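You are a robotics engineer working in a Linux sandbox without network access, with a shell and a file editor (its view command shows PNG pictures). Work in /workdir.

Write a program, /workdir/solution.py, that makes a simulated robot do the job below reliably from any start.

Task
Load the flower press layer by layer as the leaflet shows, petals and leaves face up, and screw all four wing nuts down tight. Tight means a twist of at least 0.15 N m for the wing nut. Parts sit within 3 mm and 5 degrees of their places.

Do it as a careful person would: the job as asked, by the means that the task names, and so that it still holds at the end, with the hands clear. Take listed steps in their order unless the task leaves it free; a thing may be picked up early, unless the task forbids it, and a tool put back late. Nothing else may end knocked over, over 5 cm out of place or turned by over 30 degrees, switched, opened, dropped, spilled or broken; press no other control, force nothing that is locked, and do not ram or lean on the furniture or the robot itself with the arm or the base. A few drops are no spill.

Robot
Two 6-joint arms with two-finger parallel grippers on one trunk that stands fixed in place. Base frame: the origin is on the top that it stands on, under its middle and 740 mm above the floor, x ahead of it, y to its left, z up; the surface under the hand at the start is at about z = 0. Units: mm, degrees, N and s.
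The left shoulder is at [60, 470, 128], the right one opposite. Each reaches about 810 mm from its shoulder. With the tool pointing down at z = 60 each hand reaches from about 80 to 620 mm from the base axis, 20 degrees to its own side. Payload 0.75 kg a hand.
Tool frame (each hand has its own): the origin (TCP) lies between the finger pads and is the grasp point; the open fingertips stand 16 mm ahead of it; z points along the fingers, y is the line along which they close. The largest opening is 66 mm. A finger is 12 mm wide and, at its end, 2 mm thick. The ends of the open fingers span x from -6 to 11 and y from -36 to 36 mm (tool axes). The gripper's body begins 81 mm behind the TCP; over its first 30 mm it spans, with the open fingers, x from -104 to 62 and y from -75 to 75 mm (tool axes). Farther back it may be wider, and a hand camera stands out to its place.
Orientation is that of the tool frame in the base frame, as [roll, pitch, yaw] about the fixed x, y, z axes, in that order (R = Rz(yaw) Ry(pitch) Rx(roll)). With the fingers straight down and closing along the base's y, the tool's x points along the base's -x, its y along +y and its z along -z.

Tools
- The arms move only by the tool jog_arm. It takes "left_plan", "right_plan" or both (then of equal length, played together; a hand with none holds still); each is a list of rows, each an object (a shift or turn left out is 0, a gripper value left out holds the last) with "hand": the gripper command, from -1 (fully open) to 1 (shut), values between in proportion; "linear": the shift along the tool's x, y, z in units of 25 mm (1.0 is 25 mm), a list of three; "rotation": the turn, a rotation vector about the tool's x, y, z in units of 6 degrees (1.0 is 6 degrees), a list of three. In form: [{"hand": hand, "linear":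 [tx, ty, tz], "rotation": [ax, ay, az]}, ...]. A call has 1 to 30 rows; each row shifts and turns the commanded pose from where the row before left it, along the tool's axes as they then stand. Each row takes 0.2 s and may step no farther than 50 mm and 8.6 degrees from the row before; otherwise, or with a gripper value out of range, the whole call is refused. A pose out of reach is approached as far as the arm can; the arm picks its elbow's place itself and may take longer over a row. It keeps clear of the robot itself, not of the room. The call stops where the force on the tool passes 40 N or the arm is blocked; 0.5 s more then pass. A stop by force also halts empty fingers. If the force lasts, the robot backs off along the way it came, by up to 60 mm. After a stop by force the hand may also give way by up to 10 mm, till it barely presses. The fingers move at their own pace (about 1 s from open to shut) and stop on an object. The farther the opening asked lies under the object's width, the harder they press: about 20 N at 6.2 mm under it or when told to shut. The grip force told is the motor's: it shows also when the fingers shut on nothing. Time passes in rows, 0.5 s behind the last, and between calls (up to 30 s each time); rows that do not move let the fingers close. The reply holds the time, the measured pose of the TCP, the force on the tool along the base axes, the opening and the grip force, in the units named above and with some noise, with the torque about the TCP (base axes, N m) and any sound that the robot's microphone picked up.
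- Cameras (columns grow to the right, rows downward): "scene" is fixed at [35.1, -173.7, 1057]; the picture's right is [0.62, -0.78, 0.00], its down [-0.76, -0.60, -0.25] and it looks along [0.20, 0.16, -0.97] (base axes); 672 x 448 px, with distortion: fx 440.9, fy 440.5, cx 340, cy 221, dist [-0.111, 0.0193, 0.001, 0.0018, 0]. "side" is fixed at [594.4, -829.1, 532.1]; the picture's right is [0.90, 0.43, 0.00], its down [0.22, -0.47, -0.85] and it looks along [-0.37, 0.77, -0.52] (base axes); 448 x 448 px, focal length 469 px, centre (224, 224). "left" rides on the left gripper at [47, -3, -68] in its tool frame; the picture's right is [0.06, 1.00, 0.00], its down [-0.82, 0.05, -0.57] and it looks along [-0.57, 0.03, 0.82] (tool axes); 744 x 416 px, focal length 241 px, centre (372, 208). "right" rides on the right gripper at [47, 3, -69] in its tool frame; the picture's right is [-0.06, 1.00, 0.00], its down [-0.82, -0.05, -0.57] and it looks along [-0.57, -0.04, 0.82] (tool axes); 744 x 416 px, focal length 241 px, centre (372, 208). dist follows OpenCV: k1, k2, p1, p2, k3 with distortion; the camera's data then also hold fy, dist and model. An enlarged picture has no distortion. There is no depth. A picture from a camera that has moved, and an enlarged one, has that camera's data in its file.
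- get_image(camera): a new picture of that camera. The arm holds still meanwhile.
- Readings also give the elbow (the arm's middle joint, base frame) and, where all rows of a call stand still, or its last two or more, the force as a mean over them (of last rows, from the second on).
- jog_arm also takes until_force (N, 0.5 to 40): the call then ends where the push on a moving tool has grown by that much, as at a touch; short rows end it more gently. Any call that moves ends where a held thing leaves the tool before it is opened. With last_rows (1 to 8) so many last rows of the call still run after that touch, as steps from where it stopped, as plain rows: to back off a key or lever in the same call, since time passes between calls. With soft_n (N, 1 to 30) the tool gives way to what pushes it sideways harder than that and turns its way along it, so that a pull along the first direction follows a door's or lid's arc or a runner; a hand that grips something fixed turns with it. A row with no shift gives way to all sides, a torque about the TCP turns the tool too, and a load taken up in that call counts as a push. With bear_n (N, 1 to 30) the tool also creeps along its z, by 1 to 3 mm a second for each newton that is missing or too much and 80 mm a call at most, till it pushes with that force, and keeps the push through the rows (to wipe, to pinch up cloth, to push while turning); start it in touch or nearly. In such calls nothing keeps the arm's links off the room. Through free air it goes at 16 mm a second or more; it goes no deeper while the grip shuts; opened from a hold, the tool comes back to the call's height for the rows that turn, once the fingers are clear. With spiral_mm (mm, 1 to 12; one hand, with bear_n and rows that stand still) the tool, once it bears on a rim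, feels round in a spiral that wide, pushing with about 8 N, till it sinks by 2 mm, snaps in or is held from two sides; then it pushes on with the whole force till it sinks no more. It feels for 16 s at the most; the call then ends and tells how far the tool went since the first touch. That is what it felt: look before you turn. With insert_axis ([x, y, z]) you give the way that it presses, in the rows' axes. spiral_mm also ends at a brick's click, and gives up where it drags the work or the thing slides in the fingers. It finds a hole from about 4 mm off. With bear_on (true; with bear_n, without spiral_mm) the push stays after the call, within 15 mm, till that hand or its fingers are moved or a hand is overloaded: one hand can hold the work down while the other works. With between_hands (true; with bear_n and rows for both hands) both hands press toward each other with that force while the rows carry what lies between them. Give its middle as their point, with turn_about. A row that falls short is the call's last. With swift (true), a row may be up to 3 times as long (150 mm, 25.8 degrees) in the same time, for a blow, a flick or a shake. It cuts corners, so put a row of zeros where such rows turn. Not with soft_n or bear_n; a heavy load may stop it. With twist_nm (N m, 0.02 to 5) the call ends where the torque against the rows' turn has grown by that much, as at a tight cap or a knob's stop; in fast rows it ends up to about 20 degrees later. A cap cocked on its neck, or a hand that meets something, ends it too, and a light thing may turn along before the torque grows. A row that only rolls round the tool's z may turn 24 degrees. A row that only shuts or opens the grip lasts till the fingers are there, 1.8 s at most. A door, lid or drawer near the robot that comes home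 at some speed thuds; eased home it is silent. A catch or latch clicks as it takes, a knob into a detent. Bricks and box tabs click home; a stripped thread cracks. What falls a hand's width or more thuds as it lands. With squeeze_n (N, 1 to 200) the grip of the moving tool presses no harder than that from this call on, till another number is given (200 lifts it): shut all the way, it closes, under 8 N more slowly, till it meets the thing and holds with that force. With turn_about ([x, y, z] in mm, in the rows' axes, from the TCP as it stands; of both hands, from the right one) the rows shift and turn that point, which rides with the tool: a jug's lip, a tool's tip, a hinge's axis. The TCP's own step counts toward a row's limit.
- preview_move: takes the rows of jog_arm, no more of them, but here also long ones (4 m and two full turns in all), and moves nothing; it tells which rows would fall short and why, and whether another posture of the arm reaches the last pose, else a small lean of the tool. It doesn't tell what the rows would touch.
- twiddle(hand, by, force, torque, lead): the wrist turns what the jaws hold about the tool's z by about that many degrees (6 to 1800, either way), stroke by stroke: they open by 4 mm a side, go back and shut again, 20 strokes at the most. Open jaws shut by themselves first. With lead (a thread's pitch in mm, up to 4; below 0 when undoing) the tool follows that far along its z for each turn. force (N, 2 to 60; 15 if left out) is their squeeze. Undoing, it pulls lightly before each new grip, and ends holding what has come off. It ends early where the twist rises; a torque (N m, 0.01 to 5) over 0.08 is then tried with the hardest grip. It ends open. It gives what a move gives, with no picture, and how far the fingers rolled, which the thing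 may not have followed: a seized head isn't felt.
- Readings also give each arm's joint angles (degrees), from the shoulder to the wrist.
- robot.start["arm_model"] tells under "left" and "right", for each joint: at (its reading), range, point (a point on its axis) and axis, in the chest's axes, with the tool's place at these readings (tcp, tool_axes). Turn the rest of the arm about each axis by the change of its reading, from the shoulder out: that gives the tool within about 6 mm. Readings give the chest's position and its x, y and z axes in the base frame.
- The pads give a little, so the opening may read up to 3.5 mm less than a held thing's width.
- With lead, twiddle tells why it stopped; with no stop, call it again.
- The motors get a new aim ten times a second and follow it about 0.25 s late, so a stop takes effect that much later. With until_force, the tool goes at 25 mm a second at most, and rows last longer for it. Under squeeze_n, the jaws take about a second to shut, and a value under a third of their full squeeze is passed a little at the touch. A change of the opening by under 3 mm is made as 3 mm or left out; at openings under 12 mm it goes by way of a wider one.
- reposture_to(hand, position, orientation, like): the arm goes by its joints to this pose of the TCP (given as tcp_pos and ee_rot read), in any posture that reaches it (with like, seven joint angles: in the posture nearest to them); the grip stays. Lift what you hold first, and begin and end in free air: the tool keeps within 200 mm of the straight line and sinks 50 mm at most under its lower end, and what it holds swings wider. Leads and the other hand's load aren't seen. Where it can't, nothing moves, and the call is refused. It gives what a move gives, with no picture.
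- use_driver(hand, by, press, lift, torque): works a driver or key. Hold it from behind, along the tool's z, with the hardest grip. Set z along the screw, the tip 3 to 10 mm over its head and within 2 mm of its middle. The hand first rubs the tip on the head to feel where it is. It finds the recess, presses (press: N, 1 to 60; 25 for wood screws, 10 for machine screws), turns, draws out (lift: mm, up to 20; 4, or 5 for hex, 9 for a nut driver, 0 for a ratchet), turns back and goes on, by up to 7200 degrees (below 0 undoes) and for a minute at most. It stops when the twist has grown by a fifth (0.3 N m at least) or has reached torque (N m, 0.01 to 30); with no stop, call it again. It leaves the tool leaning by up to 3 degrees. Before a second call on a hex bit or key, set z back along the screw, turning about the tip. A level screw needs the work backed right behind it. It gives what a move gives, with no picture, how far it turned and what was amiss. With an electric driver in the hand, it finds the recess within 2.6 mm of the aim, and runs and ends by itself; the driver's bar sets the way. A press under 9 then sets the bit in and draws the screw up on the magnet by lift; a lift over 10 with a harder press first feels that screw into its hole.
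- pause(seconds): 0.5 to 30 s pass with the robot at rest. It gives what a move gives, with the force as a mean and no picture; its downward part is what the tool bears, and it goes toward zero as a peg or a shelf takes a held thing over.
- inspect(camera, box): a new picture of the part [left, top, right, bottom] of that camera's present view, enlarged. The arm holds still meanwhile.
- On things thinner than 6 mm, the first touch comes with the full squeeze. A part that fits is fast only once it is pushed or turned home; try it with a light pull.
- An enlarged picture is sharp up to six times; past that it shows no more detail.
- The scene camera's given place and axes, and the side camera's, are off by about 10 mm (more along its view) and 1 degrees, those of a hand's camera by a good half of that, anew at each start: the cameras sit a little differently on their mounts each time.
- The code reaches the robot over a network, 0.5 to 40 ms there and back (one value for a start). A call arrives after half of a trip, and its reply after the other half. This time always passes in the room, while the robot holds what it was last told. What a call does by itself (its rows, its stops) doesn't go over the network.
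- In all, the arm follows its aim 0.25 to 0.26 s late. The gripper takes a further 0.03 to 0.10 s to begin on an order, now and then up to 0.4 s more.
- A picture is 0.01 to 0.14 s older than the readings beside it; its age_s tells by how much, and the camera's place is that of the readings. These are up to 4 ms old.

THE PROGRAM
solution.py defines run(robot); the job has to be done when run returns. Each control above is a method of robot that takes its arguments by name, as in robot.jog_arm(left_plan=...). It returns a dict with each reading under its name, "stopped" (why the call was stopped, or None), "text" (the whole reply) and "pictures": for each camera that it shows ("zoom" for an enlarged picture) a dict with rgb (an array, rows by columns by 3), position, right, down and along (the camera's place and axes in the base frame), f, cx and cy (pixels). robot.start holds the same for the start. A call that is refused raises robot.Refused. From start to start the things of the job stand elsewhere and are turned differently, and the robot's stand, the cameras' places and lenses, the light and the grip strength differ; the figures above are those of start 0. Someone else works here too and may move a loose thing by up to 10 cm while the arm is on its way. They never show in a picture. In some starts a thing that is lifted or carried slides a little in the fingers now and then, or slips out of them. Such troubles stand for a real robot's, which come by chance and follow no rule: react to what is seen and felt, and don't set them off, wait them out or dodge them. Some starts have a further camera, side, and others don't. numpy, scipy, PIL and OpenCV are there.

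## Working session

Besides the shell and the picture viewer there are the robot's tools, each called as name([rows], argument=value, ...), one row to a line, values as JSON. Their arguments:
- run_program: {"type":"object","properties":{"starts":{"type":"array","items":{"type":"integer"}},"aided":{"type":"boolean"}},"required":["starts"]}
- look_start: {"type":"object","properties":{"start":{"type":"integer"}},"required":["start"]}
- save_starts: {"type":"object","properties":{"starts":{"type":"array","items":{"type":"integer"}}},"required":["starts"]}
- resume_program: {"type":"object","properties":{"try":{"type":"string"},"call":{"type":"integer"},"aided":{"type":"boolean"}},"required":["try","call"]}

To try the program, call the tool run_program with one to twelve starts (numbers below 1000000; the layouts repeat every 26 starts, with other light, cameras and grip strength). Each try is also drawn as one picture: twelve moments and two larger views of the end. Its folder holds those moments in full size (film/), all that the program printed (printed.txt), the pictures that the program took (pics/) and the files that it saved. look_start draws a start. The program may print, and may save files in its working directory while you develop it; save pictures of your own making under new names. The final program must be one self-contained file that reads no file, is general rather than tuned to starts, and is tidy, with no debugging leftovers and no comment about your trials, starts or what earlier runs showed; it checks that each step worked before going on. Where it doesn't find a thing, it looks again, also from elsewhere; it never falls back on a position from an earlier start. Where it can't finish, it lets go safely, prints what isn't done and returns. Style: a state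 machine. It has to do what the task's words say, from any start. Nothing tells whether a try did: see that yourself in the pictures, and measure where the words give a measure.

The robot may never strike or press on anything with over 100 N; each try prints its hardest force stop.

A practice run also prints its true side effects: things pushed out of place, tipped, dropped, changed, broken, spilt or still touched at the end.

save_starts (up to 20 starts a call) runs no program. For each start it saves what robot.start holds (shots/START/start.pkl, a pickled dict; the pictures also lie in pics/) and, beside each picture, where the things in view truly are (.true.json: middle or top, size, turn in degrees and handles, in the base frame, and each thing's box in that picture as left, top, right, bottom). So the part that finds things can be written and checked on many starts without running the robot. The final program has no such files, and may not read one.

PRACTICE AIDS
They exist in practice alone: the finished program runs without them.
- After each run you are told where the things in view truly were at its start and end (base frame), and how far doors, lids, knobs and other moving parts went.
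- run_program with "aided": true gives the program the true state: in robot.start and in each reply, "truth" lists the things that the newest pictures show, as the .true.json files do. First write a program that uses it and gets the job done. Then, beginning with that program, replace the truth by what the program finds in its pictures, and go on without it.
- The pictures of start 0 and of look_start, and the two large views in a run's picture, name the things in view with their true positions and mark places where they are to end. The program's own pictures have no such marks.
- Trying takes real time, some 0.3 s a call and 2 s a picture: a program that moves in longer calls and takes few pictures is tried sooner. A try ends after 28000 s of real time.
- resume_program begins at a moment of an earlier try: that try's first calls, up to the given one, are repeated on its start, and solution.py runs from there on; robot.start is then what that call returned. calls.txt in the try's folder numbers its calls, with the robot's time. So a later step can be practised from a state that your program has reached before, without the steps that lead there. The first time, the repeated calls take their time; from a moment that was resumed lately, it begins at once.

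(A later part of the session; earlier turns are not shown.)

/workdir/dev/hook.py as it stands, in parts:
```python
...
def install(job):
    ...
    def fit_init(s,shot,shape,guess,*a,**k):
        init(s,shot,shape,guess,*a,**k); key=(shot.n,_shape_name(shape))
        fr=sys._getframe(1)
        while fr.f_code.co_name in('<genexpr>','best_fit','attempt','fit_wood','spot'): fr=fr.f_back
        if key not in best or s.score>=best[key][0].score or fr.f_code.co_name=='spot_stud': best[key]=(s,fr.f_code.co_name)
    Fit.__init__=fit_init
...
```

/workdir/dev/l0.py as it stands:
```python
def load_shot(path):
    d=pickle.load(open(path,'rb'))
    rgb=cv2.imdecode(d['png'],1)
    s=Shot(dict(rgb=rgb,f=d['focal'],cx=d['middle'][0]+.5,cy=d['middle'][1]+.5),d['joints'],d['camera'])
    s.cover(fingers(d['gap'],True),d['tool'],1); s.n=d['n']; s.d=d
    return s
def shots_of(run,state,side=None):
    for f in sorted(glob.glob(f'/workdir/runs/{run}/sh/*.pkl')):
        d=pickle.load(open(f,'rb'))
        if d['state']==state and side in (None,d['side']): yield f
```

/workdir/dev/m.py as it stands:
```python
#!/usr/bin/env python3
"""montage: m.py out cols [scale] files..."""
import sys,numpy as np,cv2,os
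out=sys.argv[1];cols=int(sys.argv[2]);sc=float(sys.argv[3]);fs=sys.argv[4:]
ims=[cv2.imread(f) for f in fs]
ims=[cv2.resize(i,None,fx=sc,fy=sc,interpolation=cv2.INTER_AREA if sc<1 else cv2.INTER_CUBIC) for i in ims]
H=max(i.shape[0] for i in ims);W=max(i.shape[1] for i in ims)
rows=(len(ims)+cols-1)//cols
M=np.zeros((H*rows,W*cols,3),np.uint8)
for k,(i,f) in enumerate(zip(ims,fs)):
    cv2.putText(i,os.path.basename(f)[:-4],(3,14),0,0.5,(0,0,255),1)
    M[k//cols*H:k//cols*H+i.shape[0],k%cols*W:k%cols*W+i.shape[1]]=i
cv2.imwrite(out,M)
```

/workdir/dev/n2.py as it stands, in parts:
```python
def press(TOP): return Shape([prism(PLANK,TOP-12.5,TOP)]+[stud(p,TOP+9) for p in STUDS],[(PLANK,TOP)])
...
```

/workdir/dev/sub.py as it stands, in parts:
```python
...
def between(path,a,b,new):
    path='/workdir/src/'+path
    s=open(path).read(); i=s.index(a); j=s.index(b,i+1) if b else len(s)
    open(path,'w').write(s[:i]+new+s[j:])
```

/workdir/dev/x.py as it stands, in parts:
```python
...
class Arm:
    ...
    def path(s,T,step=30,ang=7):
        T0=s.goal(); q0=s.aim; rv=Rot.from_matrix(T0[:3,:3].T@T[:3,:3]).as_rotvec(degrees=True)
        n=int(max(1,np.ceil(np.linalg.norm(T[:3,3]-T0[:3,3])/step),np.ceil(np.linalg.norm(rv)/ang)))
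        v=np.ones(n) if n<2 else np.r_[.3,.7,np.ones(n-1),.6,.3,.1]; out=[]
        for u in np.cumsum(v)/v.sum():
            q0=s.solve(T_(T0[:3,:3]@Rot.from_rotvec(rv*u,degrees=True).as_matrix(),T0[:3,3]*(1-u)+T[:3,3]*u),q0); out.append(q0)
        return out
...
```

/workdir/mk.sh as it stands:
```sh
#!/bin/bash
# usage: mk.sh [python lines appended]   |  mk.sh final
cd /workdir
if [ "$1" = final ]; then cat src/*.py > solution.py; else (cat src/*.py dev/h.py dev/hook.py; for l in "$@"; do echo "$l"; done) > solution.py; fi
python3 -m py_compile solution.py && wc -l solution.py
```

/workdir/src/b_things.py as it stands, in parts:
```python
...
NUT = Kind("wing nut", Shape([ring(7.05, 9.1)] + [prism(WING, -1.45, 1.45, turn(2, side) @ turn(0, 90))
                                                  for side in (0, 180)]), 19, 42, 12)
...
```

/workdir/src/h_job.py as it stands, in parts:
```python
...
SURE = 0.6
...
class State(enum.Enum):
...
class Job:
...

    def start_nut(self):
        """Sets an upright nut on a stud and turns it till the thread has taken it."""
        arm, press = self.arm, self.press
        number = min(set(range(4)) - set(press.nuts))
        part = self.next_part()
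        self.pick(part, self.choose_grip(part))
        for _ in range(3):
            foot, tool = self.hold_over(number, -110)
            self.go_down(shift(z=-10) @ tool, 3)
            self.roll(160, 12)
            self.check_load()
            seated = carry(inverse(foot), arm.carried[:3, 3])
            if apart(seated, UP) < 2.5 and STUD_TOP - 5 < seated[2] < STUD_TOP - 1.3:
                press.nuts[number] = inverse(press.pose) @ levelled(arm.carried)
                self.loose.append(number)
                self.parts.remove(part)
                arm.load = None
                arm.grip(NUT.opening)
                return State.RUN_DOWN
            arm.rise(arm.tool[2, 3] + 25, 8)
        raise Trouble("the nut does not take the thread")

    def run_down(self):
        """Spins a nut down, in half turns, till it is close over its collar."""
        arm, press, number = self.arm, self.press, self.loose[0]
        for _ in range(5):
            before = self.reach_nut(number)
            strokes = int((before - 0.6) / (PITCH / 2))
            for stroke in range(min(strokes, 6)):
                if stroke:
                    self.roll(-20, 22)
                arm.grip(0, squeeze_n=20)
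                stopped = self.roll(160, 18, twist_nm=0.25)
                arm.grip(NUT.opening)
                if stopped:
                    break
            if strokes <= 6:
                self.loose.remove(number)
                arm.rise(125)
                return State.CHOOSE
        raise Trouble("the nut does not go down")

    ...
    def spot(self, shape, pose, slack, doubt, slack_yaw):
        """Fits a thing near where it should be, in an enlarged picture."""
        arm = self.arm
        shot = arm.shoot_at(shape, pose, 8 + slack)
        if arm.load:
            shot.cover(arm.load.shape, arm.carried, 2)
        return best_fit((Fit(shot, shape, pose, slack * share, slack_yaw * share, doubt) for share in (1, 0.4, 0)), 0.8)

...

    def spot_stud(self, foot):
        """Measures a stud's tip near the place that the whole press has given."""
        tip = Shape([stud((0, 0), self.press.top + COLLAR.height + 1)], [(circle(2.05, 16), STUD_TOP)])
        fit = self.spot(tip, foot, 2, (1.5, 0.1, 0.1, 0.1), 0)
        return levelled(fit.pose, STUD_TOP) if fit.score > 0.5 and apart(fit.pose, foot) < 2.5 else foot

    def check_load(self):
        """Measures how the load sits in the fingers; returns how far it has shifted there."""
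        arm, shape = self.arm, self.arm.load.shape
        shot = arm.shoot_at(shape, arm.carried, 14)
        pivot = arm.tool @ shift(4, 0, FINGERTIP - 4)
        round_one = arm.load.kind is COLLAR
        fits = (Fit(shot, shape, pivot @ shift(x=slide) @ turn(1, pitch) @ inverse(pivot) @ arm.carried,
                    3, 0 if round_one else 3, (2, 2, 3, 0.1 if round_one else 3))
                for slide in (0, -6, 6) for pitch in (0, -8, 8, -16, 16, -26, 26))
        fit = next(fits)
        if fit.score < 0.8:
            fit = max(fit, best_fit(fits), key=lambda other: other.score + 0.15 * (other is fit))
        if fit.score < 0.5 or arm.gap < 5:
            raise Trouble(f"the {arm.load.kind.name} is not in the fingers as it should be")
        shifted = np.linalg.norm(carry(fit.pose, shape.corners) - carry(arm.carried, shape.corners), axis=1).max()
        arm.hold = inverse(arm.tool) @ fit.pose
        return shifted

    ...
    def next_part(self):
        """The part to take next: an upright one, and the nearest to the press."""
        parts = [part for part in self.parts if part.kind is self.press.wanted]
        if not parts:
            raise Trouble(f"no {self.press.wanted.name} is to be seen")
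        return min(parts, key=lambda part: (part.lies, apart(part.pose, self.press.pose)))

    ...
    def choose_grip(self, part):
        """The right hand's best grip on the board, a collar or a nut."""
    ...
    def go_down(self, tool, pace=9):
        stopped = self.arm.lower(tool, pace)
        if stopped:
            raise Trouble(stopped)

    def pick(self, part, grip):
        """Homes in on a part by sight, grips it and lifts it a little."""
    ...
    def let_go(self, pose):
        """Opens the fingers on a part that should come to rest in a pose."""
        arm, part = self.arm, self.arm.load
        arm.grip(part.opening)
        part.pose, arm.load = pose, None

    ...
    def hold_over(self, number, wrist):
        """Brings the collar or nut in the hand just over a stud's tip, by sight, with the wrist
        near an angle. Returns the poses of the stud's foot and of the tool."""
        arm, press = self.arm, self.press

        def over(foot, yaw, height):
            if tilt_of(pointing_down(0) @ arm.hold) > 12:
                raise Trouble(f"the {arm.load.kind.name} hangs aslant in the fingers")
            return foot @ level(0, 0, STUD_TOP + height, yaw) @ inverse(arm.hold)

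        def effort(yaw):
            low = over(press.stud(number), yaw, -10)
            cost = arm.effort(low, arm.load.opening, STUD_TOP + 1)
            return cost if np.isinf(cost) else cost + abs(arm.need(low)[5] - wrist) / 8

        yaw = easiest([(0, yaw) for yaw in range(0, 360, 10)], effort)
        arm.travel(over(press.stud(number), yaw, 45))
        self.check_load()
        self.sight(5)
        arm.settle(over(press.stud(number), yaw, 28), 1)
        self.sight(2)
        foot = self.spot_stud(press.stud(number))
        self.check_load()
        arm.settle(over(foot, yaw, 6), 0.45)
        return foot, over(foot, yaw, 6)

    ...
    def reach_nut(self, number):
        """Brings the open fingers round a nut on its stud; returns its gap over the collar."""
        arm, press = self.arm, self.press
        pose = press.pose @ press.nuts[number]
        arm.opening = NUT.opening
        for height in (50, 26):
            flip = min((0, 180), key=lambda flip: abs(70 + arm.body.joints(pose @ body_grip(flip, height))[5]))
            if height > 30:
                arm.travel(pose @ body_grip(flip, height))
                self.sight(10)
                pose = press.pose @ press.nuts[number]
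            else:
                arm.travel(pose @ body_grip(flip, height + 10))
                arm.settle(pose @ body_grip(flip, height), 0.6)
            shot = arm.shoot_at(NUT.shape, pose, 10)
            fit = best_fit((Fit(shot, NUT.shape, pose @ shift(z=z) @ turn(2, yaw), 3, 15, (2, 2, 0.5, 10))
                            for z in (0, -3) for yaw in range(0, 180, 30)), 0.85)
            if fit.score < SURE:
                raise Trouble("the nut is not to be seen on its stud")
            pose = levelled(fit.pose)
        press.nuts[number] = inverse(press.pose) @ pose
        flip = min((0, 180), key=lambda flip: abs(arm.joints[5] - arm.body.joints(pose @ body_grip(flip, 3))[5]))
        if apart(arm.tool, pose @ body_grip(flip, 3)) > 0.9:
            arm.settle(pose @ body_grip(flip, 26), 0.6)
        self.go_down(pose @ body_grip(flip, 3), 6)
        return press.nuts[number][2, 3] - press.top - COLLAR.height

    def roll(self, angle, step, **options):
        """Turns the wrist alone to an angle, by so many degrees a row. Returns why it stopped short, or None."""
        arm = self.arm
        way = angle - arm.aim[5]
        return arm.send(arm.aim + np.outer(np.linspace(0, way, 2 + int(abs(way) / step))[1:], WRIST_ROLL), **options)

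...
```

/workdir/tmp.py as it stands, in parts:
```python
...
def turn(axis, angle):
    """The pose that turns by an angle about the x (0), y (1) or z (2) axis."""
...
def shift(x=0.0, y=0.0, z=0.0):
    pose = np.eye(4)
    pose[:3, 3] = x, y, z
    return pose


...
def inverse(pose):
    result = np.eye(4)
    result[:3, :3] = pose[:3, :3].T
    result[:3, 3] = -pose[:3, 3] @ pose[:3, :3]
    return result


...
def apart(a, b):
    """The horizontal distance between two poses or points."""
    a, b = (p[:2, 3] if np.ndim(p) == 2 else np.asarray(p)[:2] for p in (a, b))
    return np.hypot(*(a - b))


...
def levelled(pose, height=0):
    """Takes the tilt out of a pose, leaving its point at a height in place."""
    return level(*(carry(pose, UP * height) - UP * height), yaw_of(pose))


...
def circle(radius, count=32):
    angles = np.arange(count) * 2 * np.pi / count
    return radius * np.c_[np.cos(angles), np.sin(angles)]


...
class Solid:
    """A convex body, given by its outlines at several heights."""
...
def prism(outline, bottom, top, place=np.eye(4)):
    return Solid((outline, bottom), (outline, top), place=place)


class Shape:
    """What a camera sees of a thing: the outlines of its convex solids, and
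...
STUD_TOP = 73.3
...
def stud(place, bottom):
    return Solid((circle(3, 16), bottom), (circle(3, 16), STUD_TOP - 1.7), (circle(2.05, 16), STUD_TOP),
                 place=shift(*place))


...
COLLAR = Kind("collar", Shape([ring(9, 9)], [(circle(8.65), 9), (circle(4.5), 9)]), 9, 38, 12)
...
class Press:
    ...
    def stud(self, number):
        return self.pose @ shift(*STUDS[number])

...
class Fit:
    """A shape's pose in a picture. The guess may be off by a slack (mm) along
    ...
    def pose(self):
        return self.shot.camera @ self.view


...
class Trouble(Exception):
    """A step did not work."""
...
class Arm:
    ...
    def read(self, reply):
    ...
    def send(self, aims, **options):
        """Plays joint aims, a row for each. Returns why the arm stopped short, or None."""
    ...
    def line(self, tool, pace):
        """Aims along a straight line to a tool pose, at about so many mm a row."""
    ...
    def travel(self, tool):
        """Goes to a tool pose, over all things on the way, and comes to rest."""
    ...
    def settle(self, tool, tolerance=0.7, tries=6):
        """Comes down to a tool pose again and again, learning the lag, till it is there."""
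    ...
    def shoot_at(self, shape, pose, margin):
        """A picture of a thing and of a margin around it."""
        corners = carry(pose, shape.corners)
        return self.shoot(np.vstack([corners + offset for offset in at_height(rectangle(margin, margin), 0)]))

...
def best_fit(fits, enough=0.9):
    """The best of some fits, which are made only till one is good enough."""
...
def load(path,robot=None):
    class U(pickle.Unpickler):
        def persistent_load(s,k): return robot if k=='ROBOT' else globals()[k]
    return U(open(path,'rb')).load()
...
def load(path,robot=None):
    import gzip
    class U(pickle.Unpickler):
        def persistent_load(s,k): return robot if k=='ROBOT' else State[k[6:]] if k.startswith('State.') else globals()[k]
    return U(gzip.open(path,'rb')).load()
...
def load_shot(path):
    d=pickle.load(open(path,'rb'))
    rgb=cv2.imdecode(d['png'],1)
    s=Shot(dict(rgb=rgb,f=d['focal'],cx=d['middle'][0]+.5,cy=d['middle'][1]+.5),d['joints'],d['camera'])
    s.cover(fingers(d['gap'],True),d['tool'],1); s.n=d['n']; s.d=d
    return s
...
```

View /workdir/v/a.jpg

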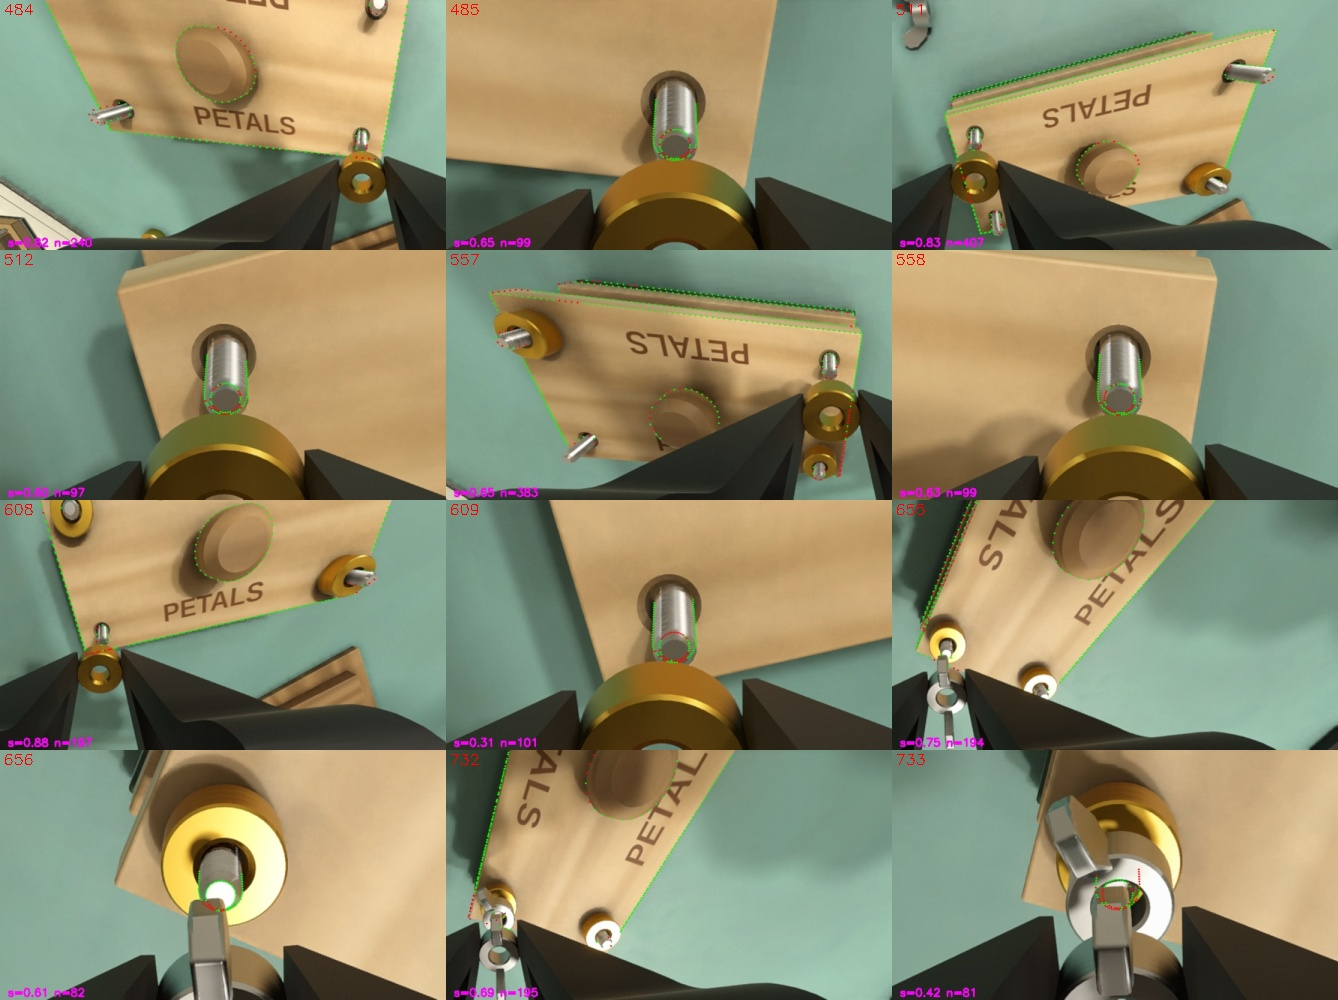

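```bash
cd /workdir && cat > dev/t1.py <<'E'
R='/workdir/runs/042_start8'
data=[]
for st,n,num in (('0466_SET_COLLAR',484,0),('0493_SET_COLLAR',511,1),('0539_SET_COLLAR',557,2),('0584_SET_COLLAR',608,3),('0637_START_NUT',655,0)):
    job=load(f'{R}/st/{st}.pkl'); press=job.press
    s=load_shot(f'{R}/sh/{n:04d}.pkl')
    fit=best_fit((Fit(s,press.shape,press.pose,5*k,2.5*k,(3,2,0.7,3)) for k in (1,.4,0)),0.8)
    press.pose=levelled(fit.pose,STUD_TOP)
    data.append((load_shot(f'{R}/sh/{n+1:04d}.pkl'),press.stud(num),press.top+COLLAR.height*(num in press.collars)))
for r in (1.7,1.8,1.9,2.05):
  for ch in (1.0,1.3,1.7):
    for R0 in (2.9,3):
        out=[]
        for s,foot,floor in data:
            so=Solid((circle(R0, 16), floor-3), (circle(R0, 16), STUD_TOP - ch), (circle(r, 16), STUD_TOP))
            tip=Shape([so],[(circle(r,16),STUD_TOP)],[prism(circle(20),0,floor)])
            f2=best_fit(Fit(s,tip,foot@shift(x,y),k,0,(1.5,.1,.1,.1)) for k,x,y in ((2,0,0),(0.8,0,0),(0,0,0)))
            out.append('%.2f %s'%(f2.score,f2.pose[:2,3]-foot[:2,3]))
        print(r,ch,R0,*out)
E
cat solution.py dev/l0.py dev/t1.py > tmp.py && python3 tmp.py | cut -c1-200
```

```text
1.7 1.0 2.9 0.53 [-0.08  0.3 ] 0.43 [-0.31  0.09] 0.46 [-0.03 -0.04] 0.45 [ 0.15 -0.49] 0.50 [0.18 1.02]
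1.7 1.0 3 0.52 [-0.26  0.36] 0.58 [-0.38  0.15] 0.56 [-0.11 -0.03] 0.54 [-0.01  0.93] 0.53 [0.14 0.84]
1.7 1.3 2.9 0.51 [-0.07  0.32] 0.49 [0.36 0.65] 0.45 [0.04 0.04] 0.43 [ 0.29 -0.33] 0.54 [0.13 0.69]
1.7 1.3 3 0.59 [-0.24  0.36] 0.55 [0.2  0.67] 0.49 [0.17 0.67] 0.50 [-0.5   0.29] 0.56 [0.18 0.84]
1.7 1.7 2.9 0.57 [-0.38  0.43] 0.54 [-0.01  0.97] 0.50 [0.45 0.69] 0.52 [0.14 0.78] 0.45 [0.07 0.68]
1.7 1.7 3 0.57 [-0.23  0.35] 0.51 [0.22 0.67] 0.49 [0.17 0.65] 0.46 [-0.46  0.35] 0.48 [0.13 0.83]
1.8 1.0 2.9 0.57 [-0.08  0.29] 0.48 [-0.27  0.13] 0.52 [0.33 0.7 ] 0.41 [ 0.16 -0.48] 0.45 [0.03 0.71]
1.8 1.0 3 0.60 [-0.23  0.42] 0.54 [0.24 0.76] 0.59 [-0.09  0.02] 0.46 [-0.45  0.36] 0.52 [0.09 0.86]
1.8 1.3 2.9 0.55 [-0.04  0.36] 0.53 [0.41 0.7 ] 0.54 [0.09 0.83] 0.41 [ 0.23 -0.39] 0.46 [-0.03  0.69]
1.8 1.3 3 0.56 [-0.21  0.45] 0.51 [-0.31  0.21] 0.55 [-0.07  0.06] 0.45 [-0.45  0.36] 0.50 [0.03 0.82]
1.8 1.7 2.9 0.53 [-0.02  0.4 ] 0.52 [0.38 0.67] 0.45 [0.47 0.77] 0.37 [ 0.34 -0.25] 0.49 [-0.02  0.69]
1.8 1.7 3 0.55 [-0.2   0.43] 0.52 [0.28 0.72] 0.53 [0.2  0.74] 0.47 [-0.43  0.38] 0.56 [0.06 0.83]
1.9 1.0 2.9 0.48 [-0.29  0.59] 0.46 [0.34 0.84] 0.53 [-0.02  0.06] 0.46 [ 0.18 -0.46] 0.48 [-0.04  0.88]
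1.9 1.0 3 0.50 [-0.2  0.5] 0.44 [-0.24  0.28] 0.55 [-0.07  0.06] 0.42 [-0.6   0.18] 0.54 [0.03 0.89]
1.9 1.3 2.9 0.48 [-0.1   0.21] 0.50 [-0.17  0.19] 0.47 [0.06 0.09] 0.44 [-0.26  0.7 ] 0.48 [-0.1   0.73]
1.9 1.3 3 0.51 [-0.5  -0.24] 0.53 [-0.24  0.29] 0.60 [-0.04  0.13] 0.43 [-0.24  0.62] 0.56 [-0.04  0.86]
1.9 1.7 2.9 0.51 [-0.28  0.64] 0.53 [0.43 0.76] 0.50 [0.44 0.83] 0.42 [ 0.49 -0.08] 0.54 [-0.2  0.7]
1.9 1.7 3 0.53 [-0.16  0.56] 0.47 [-0.23  0.29] 0.53 [0.24 0.85] 0.46 [-0.4   0.41] 0.52 [-0.08  0.81]
2.05 1.0 2.9 0.45 [-0.22 -0.  ] 0.51 [-0.05  0.31] 0.54 [0.09 0.18] 0.44 [ 0.18 -0.45] 0.54 [-0.21  0.92]
2.05 1.0 3 0.50 [-0.38  0.04] 0.44 [-0.07  0.44] 0.47 [-0.02  0.18] 0.46 [-0.07  0.2 ] 0.54 [-0.22  0.9 ]
2.05 1.3 2.9 0.50 [-0.22  0.73] 0.53 [-0.05  0.3 ] 0.58 [0.13 0.25] 0.40 [ 0.38 -0.21] 0.51 [-0.21  0.9 ]
2.05 1.3 3 0.54 [-0.4 -0. ] 0.50 [-0.11  0.41] 0.56 [-0.01  0.2 ] 0.50 [-0.29  0.56] 0.59 [-0.2  0.9]
2.05 1.7 2.9 0.54 [-0.24 -0.02] 0.61 [-0.05  0.32] 0.56 [0.16 0.27] 0.53 [ 0.42 -0.15] 0.55 [-0.23  0.9 ]
2.05 1.7 3 0.65 [-0.41 -0.02] 0.58 [-0.09  0.42] 0.65 [0.03 0.32] 0.52 [-0.33  0.51] 0.62 [-0.22  0.89]
```

```bash
cd /workdir && python3 - <<'E'
import sys; sys.path.insert(0,'dev'); from sub import *
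between('h_job.py', "    def start_nut(self):", "    def run_down(self):", '''    def start_nut(self):
        """Sets an upright nut on a stud and turns it till the thread has taken it."""
        arm, press = self.arm, self.press
        number = min(set(range(4)) - set(press.nuts))
        part = self.next_part()
        self.pick(part, self.choose_grip(part))
        for _ in range(3):
            foot, tool = self.hold_over(number, -130)
            self.go_down(shift(z=-10) @ tool, 3)
            self.roll(160, 12)
            place = foot @ shift(z=STUD_TOP - 2)
            fit = self.spot_nut(levelled(place))
            if fit.score > SURE and apart(fit.pose, place) < 2.5 and fit.pose[2, 3] < place[2, 3] + 2:
                break
            stopped = arm.send(arm.line(shift(z=30) @ arm.goal, 6))
            if stopped or arm.gap < 5:
                break
        else:
            raise Trouble("the nut does not take the thread")
        press.nuts[number] = inverse(press.pose) @ place
        self.loose.append(number)
        self.parts.remove(part)
        self.let_go(place)
        return State.RUN_DOWN

''')
between('h_job.py', "    def spot_stud(self, foot):", "    def check_load(self):", '''    def spot_stud(self, number):
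        """The pose of a stud's foot, from its tip near the place that the whole press has given."""
        press, foot = self.press, self.press.stud(number)
        floor = press.top + COLLAR.height * (number in press.collars)
        tip = Shape([stud((0, 0), floor - 3)], [(circle(2.05, 16), STUD_TOP)], [prism(circle(20), 0, floor)])
        fit = self.spot(tip, foot, 2, (1.5, 0.1, 0.1, 0.1), 0)
        return levelled(fit.pose, STUD_TOP) if fit.score > 0.5 and apart(fit.pose, foot) < 1.5 else foot

    def spot_nut(self, pose):
        """Fits an upright nut near a place, however it is turned."""
        shot = self.arm.shoot_at(NUT.shape, pose, 10)
        return best_fit((Fit(shot, NUT.shape, pose @ shift(z=z) @ turn(2, yaw), 3, 15, (2, 2, 0.5, 10))
                         for z in (0, -3) for yaw in range(0, 180, 30)), 0.85)

''')
sub('h_job.py', "foot = self.spot_stud(press.stud(number))", "foot = self.spot_stud(number)",
"arm.settle(over(press.stud(number), yaw, 28), 1)", "arm.settle(over(press.stud(number), yaw, 32), 1)",
"arm.travel(over(press.stud(number), yaw, 45))", "arm.travel(over(press.stud(number), yaw, 50))",
"""            shot = arm.shoot_at(NUT.shape, pose, 10)
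            fit = best_fit((Fit(shot, NUT.shape, pose @ shift(z=z) @ turn(2, yaw), 3, 15, (2, 2, 0.5, 10))
                            for z in (0, -3) for yaw in range(0, 180, 30)), 0.85)
            if fit.score < SURE:
""","""            fit = self.spot_nut(pose)
            if fit.score < SURE:
""")
s=open('dev/hook.py').read()
s=s.replace(" or fr.f_code.co_name=='spot_stud'","").replace("'fit_wood','spot')","'fit_wood','spot','spot_nut')")
open('dev/hook.py','w').write(s)
E
./mk.sh 'RESUME="/workdir/runs/042_start8/st/0637_START_NUT.pkl"' 'STOP_AT=lambda j: len(j.troubles)>0'; ls runs/042_start8/st | tail -12; grep -c . runs/042_start8/calls.txt; sed -n '636,639p' runs/042_start8/calls.txt | cut -c1-150
```

```text
2063 solution.py
0493_SET_COLLAR.pkl
0520_FETCH_PART.pkl
0539_SET_COLLAR.pkl
0584_SET_COLLAR.pkl
0617_FETCH_PART.pkl
0637_START_NUT.pkl
0667_RECOVER.pkl
0670_FIND_PRESS.pkl
0673_SURVEY.pkl
0692_FETCH_PART.pkl
0711_START_NUT.pkl
0743_RECOVER.pkl
743
636 1075.5 s jog_arm
637 1077.0 s jog_arm
638 1078.3 s jog_arm
639 1083.4 s jog_arm
```

resume_program(try="042_start8", call=637, aided=true)

```text
start 8: the program ran to its end; ended at 1522 s after 228 calls; force stops 0; side effects: none; picture: runs/043_start8/film.png
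truly, at the start (base frame, mm): press base middle [286.0, -48.0, 37.0], turned -14.0 degrees; press card middle [259.0, 142.0, 18.0], turned 0.0 degrees; blotter middle [432.0, 237.0, 17.0], turned 0.0 degrees; press card middle [256.0, 232.0, 18.0], turned 2.0 degrees; blotter middle [427.0, 417.0, 17.0], turned 3.0 degrees; press card middle [253.0, 322.0, 18.0], turned 3.0 degrees; blotter middle [435.0, 147.0, 17.0], turned 3.0 degrees; press card middle [251.0, 412.0, 18.0], turned 0.0 degrees; press pad middle [429.0, 327.0, 19.0], turned 2.0 degrees; top board middle [541.0, -328.0, 19.0], turned 137.0 degrees; collar middle [479.0, 22.0, 5.0], turned -23.0 degrees; collar middle [396.0, -289.0, 5.0], turned -84.0 degrees; collar middle [244.0, -176.0, 5.0], turned 137.0 degrees; collar middle [367.0, -250.0, 5.0], turned 50.0 degrees; wing nut middle [303.0, -144.0, 7.0], turned 99.0 degrees; wing nut middle [277.0, -239.0, 7.0], turned 60.0 degrees
truly, at the end (base frame, mm): press base middle [265.0, -59.0, 37.0], turned -28.0 degrees; press card middle [266.0, -58.0, 24.0], turned 152.0 degrees; blotter middle [265.0, -58.0, 26.0], turned -28.0 degrees; press card middle [265.0, -59.0, 28.0], turned 153.0 degrees; blotter middle [265.0, -59.0, 31.0], turned -27.0 degrees; press card middle [265.0, -59.0, 33.0], turned 152.0 degrees; blotter middle [265.0, -58.0, 36.0], turned -28.0 degrees; press card middle [266.0, -58.0, 38.0], turned 152.0 degrees; top board middle [265.0, -59.0, 64.0], turned -27.0 degrees; collar middle [197.0, -55.0, 61.0], turned 58.0 degrees; collar middle [333.0, -63.0, 61.0], turned -28.0 degrees; collar middle [223.0, -6.0, 61.0], turned 174.0 degrees; collar middle [306.0, -113.0, 61.0], turned 89.0 degrees; wing nut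 middle [223.0, -6.0, 77.0], turned -76.0 degrees; wing nut middle [307.0, -113.0, 76.0], turned -70.0 degrees; wing nut middle [285.0, -289.0, 10.0], turned 175.0 degrees
[865] START_NUT: the wing nut is not where it was
stop at RECOVER 865 1522.3
calls 865 time 1522.3
```

```bash
cd /workdir && R=runs/043_start8; cut -c1-130 $R/trace.txt
```

```text
[637 1077s] == START_NUT right L9 C4 N0 (269.7 -59.2 -1.0 y151.5 t0.0)
    [640] pick wing_nut s=0.78 n=134 (340.3 -202.4 -0.8 y174.5 t0.6) 
    [644] pick wing_nut s=0.89 n=167 (340.0 -202.6 -0.6 y174.3 t0.9) 
    [649] check_load wing_nut s=0.77 n=118 (335.0 -205.9 7.1 y175.2 t0.7) 
    [652] check_load wing_nut s=0.84 n=114 (226.5 -8.0 117.9 y-159.0 t1.7) 
    [653] sight press s=0.82 n=245 (270.1 -60.1 -0.3 y151.5 t0.4) 
    [660] sight press s=0.83 n=237 (270.2 -60.1 -0.5 y151.3 t0.3) 
    [661] spot_stud stud s=0.90 n=49 (228.4 -4.8 -0.5 y151.3 t0.0) 
    [662] check_load wing_nut s=0.90 n=114 (228.5 -5.7 105.5 y-158.6 t0.4) 
    [668] start_nut wing_nut s=0.88 n=132 (227.7 -4.2 69.8 y-60.8 t0.2) 
[669 1134s] == RUN_DOWN right L9 C4 N1 (269.8 -60.1 -0.5 y151.3 t0.0)
    [673] sight press s=0.84 n=114 (269.5 -59.2 -0.5 y151.8 t0.3) 
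    [674] reach_nut wing_nut s=0.91 n=160 (227.1 -5.2 70.0 y-63.6 t0.2) 
    [678] reach_nut wing_nut s=0.86 n=165 (227.2 -5.1 69.7 y-63.7 t0.1) 
    [706] sight press s=0.93 n=115 (268.1 -59.0 -0.1 y152.4 t0.0) 
    [707] reach_nut wing_nut s=0.84 n=161 (225.4 -5.2 67.5 y103.6 t0.1) 
    [712] reach_nut wing_nut s=0.77 n=171 (225.5 -5.0 65.9 y103.6 t0.2) 
[714 1229s] == FETCH_PART right L9 C4 N1 (268.1 -59.1 -0.1 y152.4 t0.0)
    [719] pick wing_nut s=0.82 n=157 (272.8 -233.4 5.7 y59.3 t87.1) 
    [721] pick wing_nut s=0.92 n=209 (272.4 -233.5 6.7 y59.4 t88.6) 
    [726] check_load wing_nut s=0.85 n=152 (267.2 -236.9 19.1 y59.3 t89.6) 
    [731] check_load wing_nut s=0.86 n=240 (268.4 -219.0 28.2 y-146.5 t20.2) 
[736 1269s] == START_NUT right L9 C4 N1 (268.1 -59.1 -0.1 y152.4 t0.0)
    [738] pick wing_nut s=0.64 n=114 (267.0 -219.2 -0.1 y-139.6 t0.4) 
    [741] pick wing_nut s=0.72 n=153 (267.0 -219.7 0.2 y-139.0 t0.4) 
    [746] check_load wing_nut s=0.90 n=104 (263.9 -223.5 10.5 y-139.1 t1.8) 
    [750] check_load wing_nut s=0.84 n=128 (310.1 -116.4 120.6 y1.8 t0.3) 
    [751] sight press s=0.91 n=260 (268.7 -58.3 1.0 y152.3 t0.2) 
    [754] sight press s=0.92 n=244 (268.5 -58.5 1.1 y152.3 t0.3) 
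    [755] spot_stud stud s=0.90 n=27 (310.3 -111.3 1.1 y152.3 t0.0) 
    [756] check_load wing_nut s=0.86 n=126 (310.7 -112.6 107.4 y2.1 t0.3) 
    [761] start_nut wing_nut s=0.92 n=155 (310.6 -111.2 70.5 y-89.0 t0.2) 
[762 1315s] == RUN_DOWN right L9 C4 N2 (268.8 -58.3 1.1 y152.3 t0.0)
    [766] sight press s=0.92 n=303 (269.3 -57.3 0.6 y152.8 t0.3) 
    [767] reach_nut wing_nut s=0.91 n=165 (310.8 -110.9 71.6 y-88.6 t0.1) 
    [774] reach_nut wing_nut s=0.86 n=183 (310.5 -111.3 71.1 y-88.8 t0.0) 
    [802] sight press s=0.78 n=284 (269.2 -57.5 0.1 y152.2 t0.4) 
    [803] reach_nut wing_nut s=0.87 n=186 (310.0 -111.9 68.2 y-94.4 t0.1) 
    [807] reach_nut wing_nut s=0.95 n=176 (310.4 -111.8 67.8 y-94.4 t0.1) 
[820 1436s] == FETCH_PART right L9 C4 N2 (268.8 -57.3 0.1 y152.2 t0.0)
    [824] pick wing_nut s=0.66 n=182 (297.8 -297.5 5.4 y-75.6 t92.3) 
    [828] pick wing_nut s=0.92 n=247 (297.1 -298.9 6.9 y-79.4 t90.9) 
    [833] check_load wing_nut s=0.90 n=187 (293.1 -301.5 22.0 y-78.5 t89.5) 
    [838] check_load wing_nut s=0.97 n=195 (293.3 -298.2 39.3 y90.6 t90.5) 
[842 1476s] == FETCH_PART right L9 C4 N2 (268.8 -57.3 0.1 y152.2 t0.0)
    [846] pick wing_nut s=0.77 n=191 (292.8 -296.8 5.9 y90.6 t90.2) 
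    [850] pick wing_nut s=0.69 n=261 (292.6 -297.0 6.4 y90.5 t90.5) 
    [855] check_load wing_nut s=0.83 n=180 (285.8 -299.1 17.3 y84.5 t88.7) 
    [859] check_load wing_nut s=0.76 n=236 (290.8 -283.6 26.6 y-168.6 t19.3) 
[863 1517s] == START_NUT right L9 C4 N2 (268.8 -57.3 0.1 y152.2 t0.0)
    [865] pick wing_nut s=0.32 n=127 (290.8 -287.5 -0.8 y-173.5 t0.3) 
[865 1522s] !! TROUBLE the wing nut is not where it was
[865 1522s] == RECOVER right L9 C4 N2 (268.8 -57.3 0.1 y152.2 t0.0)
```

```bash
cd /workdir && R=runs/043_start8; awk '$1>=662 && $1<=714' $R/log.txt | grep -v inspect | cut -c1-200; python3 dev/m.py v/a.jpg 3 0.6 $R/ov/0668* $R/ov/0678* $R/ov/0707* $R/ov/0712* $R/ov/0741* $R/ov/0850* $R/ov/0855* $R/ov/0859* $R/ov/0865*
```

```text
663 jog_arm 1120.1 right 9 {} [229.8, -9.6, 92.0] [70.1, 31.6, 0.0, 70.2, -0.8, 81.3, -134.4] [1.0, 2.4, 3.5] [-0.26, 0.05, 0.0] 13.5 9.3
664 jog_arm 1122.4 right 9 {} [229.1, -9.8, 91.2] [70.1, 31.5, 0.0, 70.4, -0.7, 81.2, -134.2] [-1.3, -3.8, 0.5] [0.17, -0.13, -0.01] 13.5 10.0
665 jog_arm 1124.8 right 9 {} [229.1, -9.2, 94.0] [70.1, 31.3, 0.0, 70.2, -0.6, 81.3, -133.9] [1.0, 2.9, 3.1] [-0.27, 0.03, -0.03] 13.5 9.8
666 jog_arm 1126.7 right 7 {} [228.6, -8.7, 83.2] [70.2, 32.0, 0.0, 71.2, -0.8, 79.8, -134.3] [-3.2, -8.9, 2.6] [0.28, 0.03, 0.0] 13.5 9.6
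667 jog_arm 1132.3 right 25 {} [229.9, -10.0, 81.9] [70.0, 32.3, 0.0, 71.0, -0.7, 80.3, 160.1] [1.0, 3.3, 9.2] [-0.21, 0.12, 0.04] 13.5 10.0
669 jog_arm 1133.5 right 1 {} [229.6, -9.1, 81.2] [70.1, 32.3, 0.0, 71.0, -0.8, 80.0, 160.3] [-2.7, -6.6, 0.3] [0.19, -0.15, 0.02] 42.4 0.0
670 jog_arm 1135.0 right 4 {} [228.1, -11.7, 105.5] [70.2, 32.1, 0.0, 66.8, -0.8, 86.4, 160.6] [-0.3, 0.4, -5.1] [0.22, -0.13, 0.04] 42.4 0.3
671 jog_arm 1140.8 right 26 {} [229.9, -10.1, 114.3] [70.5, 31.4, 0.0, 66.2, -1.9, 86.5, 39.0] [2.1, 5.5, -2.9] [0.09, 0.1, -0.02] 42.4 0.0
672 jog_arm 1146.9 right 28 {} [229.3, -8.9, 120.0] [71.1, 30.4, 0.0, 66.7, -3.1, 85.7, -82.9] [3.4, 7.1, -0.2] [-0.01, -0.03, -0.02] 42.4 0.1
675 jog_arm 1149.9 right 11 {} [228.5, -9.3, 110.1] [71.1, 30.3, 0.0, 68.8, -3.0, 83.4, -48.5] [0.6, 2.5, -1.4] [0.0, 0.02, 0.03] 42.4 0.0
676 jog_arm 1152.2 right 9 {} [229.6, -6.8, 117.9] [71.1, 29.1, 0.0, 69.4, -3.1, 82.0, -48.2] [0.8, 2.0, 4.0] [-0.27, 0.07, -0.01] 42.4 0.2
677 jog_arm 1154.6 right 9 {} [229.0, -7.3, 109.7] [71.1, 30.0, 0.0, 69.5, -3.0, 82.0, -48.6] [1.6, 2.6, 4.3] [-0.28, 0.04, -0.01] 42.4 0.0
679 jog_arm 1156.8 right 8 {} [228.8, -8.0, 84.3] [71.1, 30.9, 0.0, 72.7, -3.0, 77.8, -48.5] [1.2, 2.2, 3.4] [-0.29, 0.06, 0.02] 42.4 0.1
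680 jog_arm 1158.5 right 1 {'squeeze_n': 20} [227.9, -8.8, 80.3] [71.0, 31.4, 0.0, 72.7, -2.6, 78.0, -48.7] [-1.7, -4.1, 1.8] [0.12, 0.03, -0.05] 13.2 19.6
681 jog_arm 1161.5 right 12 {'twist_nm': 0.25} [228.9, -9.2, 79.6] [70.9, 31.5, 0.0, 72.7, -2.6, 78.0, 160.0] [-3.7, -9.5, -0.8] [0.29, -0.11, 0.04] 13.2 19.9
682 jog_arm 1162.6 right 1 {} [228.9, -9.2, 79.6] [70.9, 31.5, 0.0, 72.7, -2.6, 78.0, 160.2] [-0.4, -1.0, 1.1] [-0.1, 0.12, 0.0] 42.1 0.0
683 jog_arm 1165.1 right 9 {} [227.9, -8.8, 79.8] [70.9, 31.5, 0.0, 72.7, -2.4, 78.1, -19.6] [0.4, -1.5, 0.3] [-0.11, 0.03, 0.01] 42.1 0.0
684 jog_arm 1167.1 right 1 {'squeeze_n': 20} [228.5, -9.2, 79.8] [71.0, 31.5, 0.0, 72.7, -2.7, 78.1, -19.5] [-0.9, -3.1, 1.1] [0.15, 0.03, -0.02] 13.2 18.3
685 jog_arm 1169.8 right 11 {'twist_nm': 0.25} [228.1, -8.1, 79.3] [71.0, 31.6, 0.0, 72.7, -2.5, 77.8, 159.6] [1.1, 0.9, 0.6] [-0.2, 0.01, 0.01] 13.2 18.6
686 jog_arm 1170.9 right 1 {} [228.2, -8.1, 79.2] [71.0, 31.6, 0.0, 72.7, -2.5, 77.8, 160.1] [-0.1, 1.2, 0.4] [-0.01, 0.07, -0.01] 42.1 0.0
687 jog_arm 1173.3 right 9 {} [227.9, -8.6, 79.6] [71.0, 31.7, 0.0, 72.4, -2.5, 78.3, -19.2] [-2.5, -5.1, 0.0] [-0.11, 0.05, 0.0] 42.1 0.0
688 jog_arm 1175.2 right 1 {'squeeze_n': 20} [228.1, -7.2, 79.6] [71.0, 31.7, 0.0, 72.4, -2.6, 77.9, -19.6] [0.3, 1.5, 1.0] [0.01, -0.11, 0.01] 13.2 18.5
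689 jog_arm 1178.0 right 11 {'twist_nm': 0.25} [228.5, -9.0, 79.3] [70.9, 31.7, 0.0, 72.5, -2.6, 78.1, 159.7] [1.5, 3.0, 5.4] [-0.01, -0.09, 0.04] 13.0 18.3
690 jog_arm 1179.1 right 1 {} [228.9, -7.8, 79.0] [71.0, 31.7, 0.0, 72.6, -2.5, 77.7, 160.2] [1.8, 5.8, 1.4] [-0.21, 0.13, 0.03] 42.1 0.1
691 jog_arm 1181.4 right 9 {} [228.4, -7.9, 78.8] [71.0, 31.7, 0.0, 72.6, -2.4, 77.8, -19.3] [-0.4, -1.9, 0.1] [0.24, -0.07, 0.01] 42.1 0.1
692 jog_arm 1183.4 right 1 {'squeeze_n': 20} [228.4, -8.2, 78.8] [71.0, 31.7, 0.0, 72.6, -2.6, 77.9, -19.5] [-0.6, -2.2, 0.2] [0.1, 0.05, 0.0] 13.0 19.1
693 jog_arm 1186.1 right 11 {'twist_nm': 0.25} [228.5, -8.8, 78.0] [71.0, 31.7, 0.0, 72.7, -2.6, 77.9, 159.9] [-0.1, -0.7, -0.3] [0.14, -0.02, -0.01] 13.0 19.3
694 jog_arm 1187.7 right 1 {} [228.4, -8.7, 78.1] [71.0, 31.7, 0.0, 72.7, -2.6, 77.9, 160.1] [-0.7, -3.4, -0.9] [0.23, 0.01, 0.02] 41.9 0.0
695 jog_arm 1190.0 right 9 {} [228.4, -8.7, 78.0] [71.0, 31.7, 0.0, 72.7, -2.6, 78.0, -19.3] [-1.0, -1.9, -1.0] [0.08, 0.08, -0.04] 41.9 0.0
696 jog_arm 1192.0 right 1 {'squeeze_n': 20} [228.4, -8.5, 78.0] [71.0, 31.7, 0.0, 72.6, -2.6, 77.9, -19.5] [-0.8, -3.9, 0.0] [0.26, 0.02, -0.05] 13.0 19.5
697 jog_arm 1194.7 right 11 {'twist_nm': 0.25} [227.7, -8.4, 77.9] [71.1, 31.7, 0.0, 72.7, -2.5, 77.9, 159.7] [2.6, 6.3, 1.7] [-0.15, 0.17, -0.02] 13.0 19.0
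698 jog_arm 1195.8 right 1 {} [227.3, -8.3, 77.9] [71.1, 31.7, 0.0, 72.7, -2.6, 77.9, 160.2] [-0.9, 0.2, 0.3] [0.19, 0.03, 0.01] 41.9 0.0
699 jog_arm 1198.2 right 9 {} [227.0, -8.7, 77.9] [71.1, 31.7, 0.0, 72.7, -2.5, 78.1, -19.5] [-1.4, -3.7, -1.3] [0.18, -0.02, 0.01] 41.9 0.1
700 jog_arm 1200.1 right 1 {'squeeze_n': 20} [227.5, -8.6, 78.0] [71.1, 31.7, 0.0, 72.7, -2.6, 78.0, -19.9] [1.0, 6.0, 5.3] [-0.3, 0.07, -0.01] 13.0 19.4
701 jog_arm 1202.9 right 11 {'twist_nm': 0.25} [227.5, -8.8, 77.8] [71.1, 31.7, 0.0, 72.7, -2.6, 78.0, 159.3] [0.9, 3.1, 2.1] [-0.22, -0.01, 0.07] 13.0 18.7
702 jog_arm 1204.0 right 1 {} [226.6, -8.4, 77.8] [71.1, 31.7, 0.0, 72.7, -2.5, 77.9, 160.3] [0.8, 3.0, 0.1] [-0.2, 0.15, -0.02] 41.9 0.0
703 jog_arm 1205.4 right 4 {} [226.4, -8.2, 106.0] [71.2, 31.3, 0.0, 67.9, -2.5, 84.2, 160.2] [0.3, -0.3, -5.3] [0.25, -0.06, -0.01] 41.9 0.1
704 jog_arm 1210.4 right 22 {} [226.9, -9.0, 112.3] [71.1, 31.0, 0.0, 67.2, -2.6, 85.3, 56.0] [1.2, 0.8, -4.9] [-0.1, -0.1, 0.02] 41.9 0.0
705 jog_arm 1215.7 right 24 {} [228.4, -9.1, 118.3] [71.1, 30.6, 0.0, 66.7, -3.0, 85.9, -48.1] [-0.6, -0.2, -3.4] [0.25, -0.12, 0.0] 41.9 0.1
708 jog_arm 1218.0 right 7 {} [228.6, -7.5, 110.1] [71.2, 30.6, 0.0, 68.4, -3.1, 83.5, -35.5] [2.6, 7.8, 2.7] [-0.22, 0.05, 0.01] 41.9 0.0
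709 jog_arm 1220.3 right 9 {} [227.4, -8.6, 110.9] [71.3, 28.9, 0.0, 71.0, -3.1, 80.8, -35.4] [0.7, -0.4, 2.7] [-0.21, 0.02, 0.01] 41.9 0.1
710 jog_arm 1222.7 right 9 {} [227.4, -6.3, 108.1] [71.3, 30.0, 0.0, 69.7, -2.8, 81.7, -35.8] [1.8, 2.1, 4.0] [-0.27, 0.11, -0.02] 41.9 0.1
711 jog_arm 1225.0 right 9 {} [226.9, -7.5, 105.2] [71.3, 30.0, 0.0, 70.2, -2.7, 81.3, -35.4] [-1.4, -1.8, 1.5] [0.02, -0.08, -0.01] 41.9 0.0
713 jog_arm 1227.4 right 8 {} [227.2, -6.6, 82.7] [71.2, 31.3, 0.0, 72.5, -2.7, 77.8, -35.8] [0.4, 2.0, 4.4] [-0.25, 0.03, 0.01] 41.9 0.2
714 jog_arm 1228.7 right 4 {} [226.4, -8.7, 110.8] [71.3, 31.1, 0.0, 67.4, -2.7, 85.1, -36.0] [0.1, 0.7, -5.9] [0.2, -0.15, 0.03] 41.9 0.0
```

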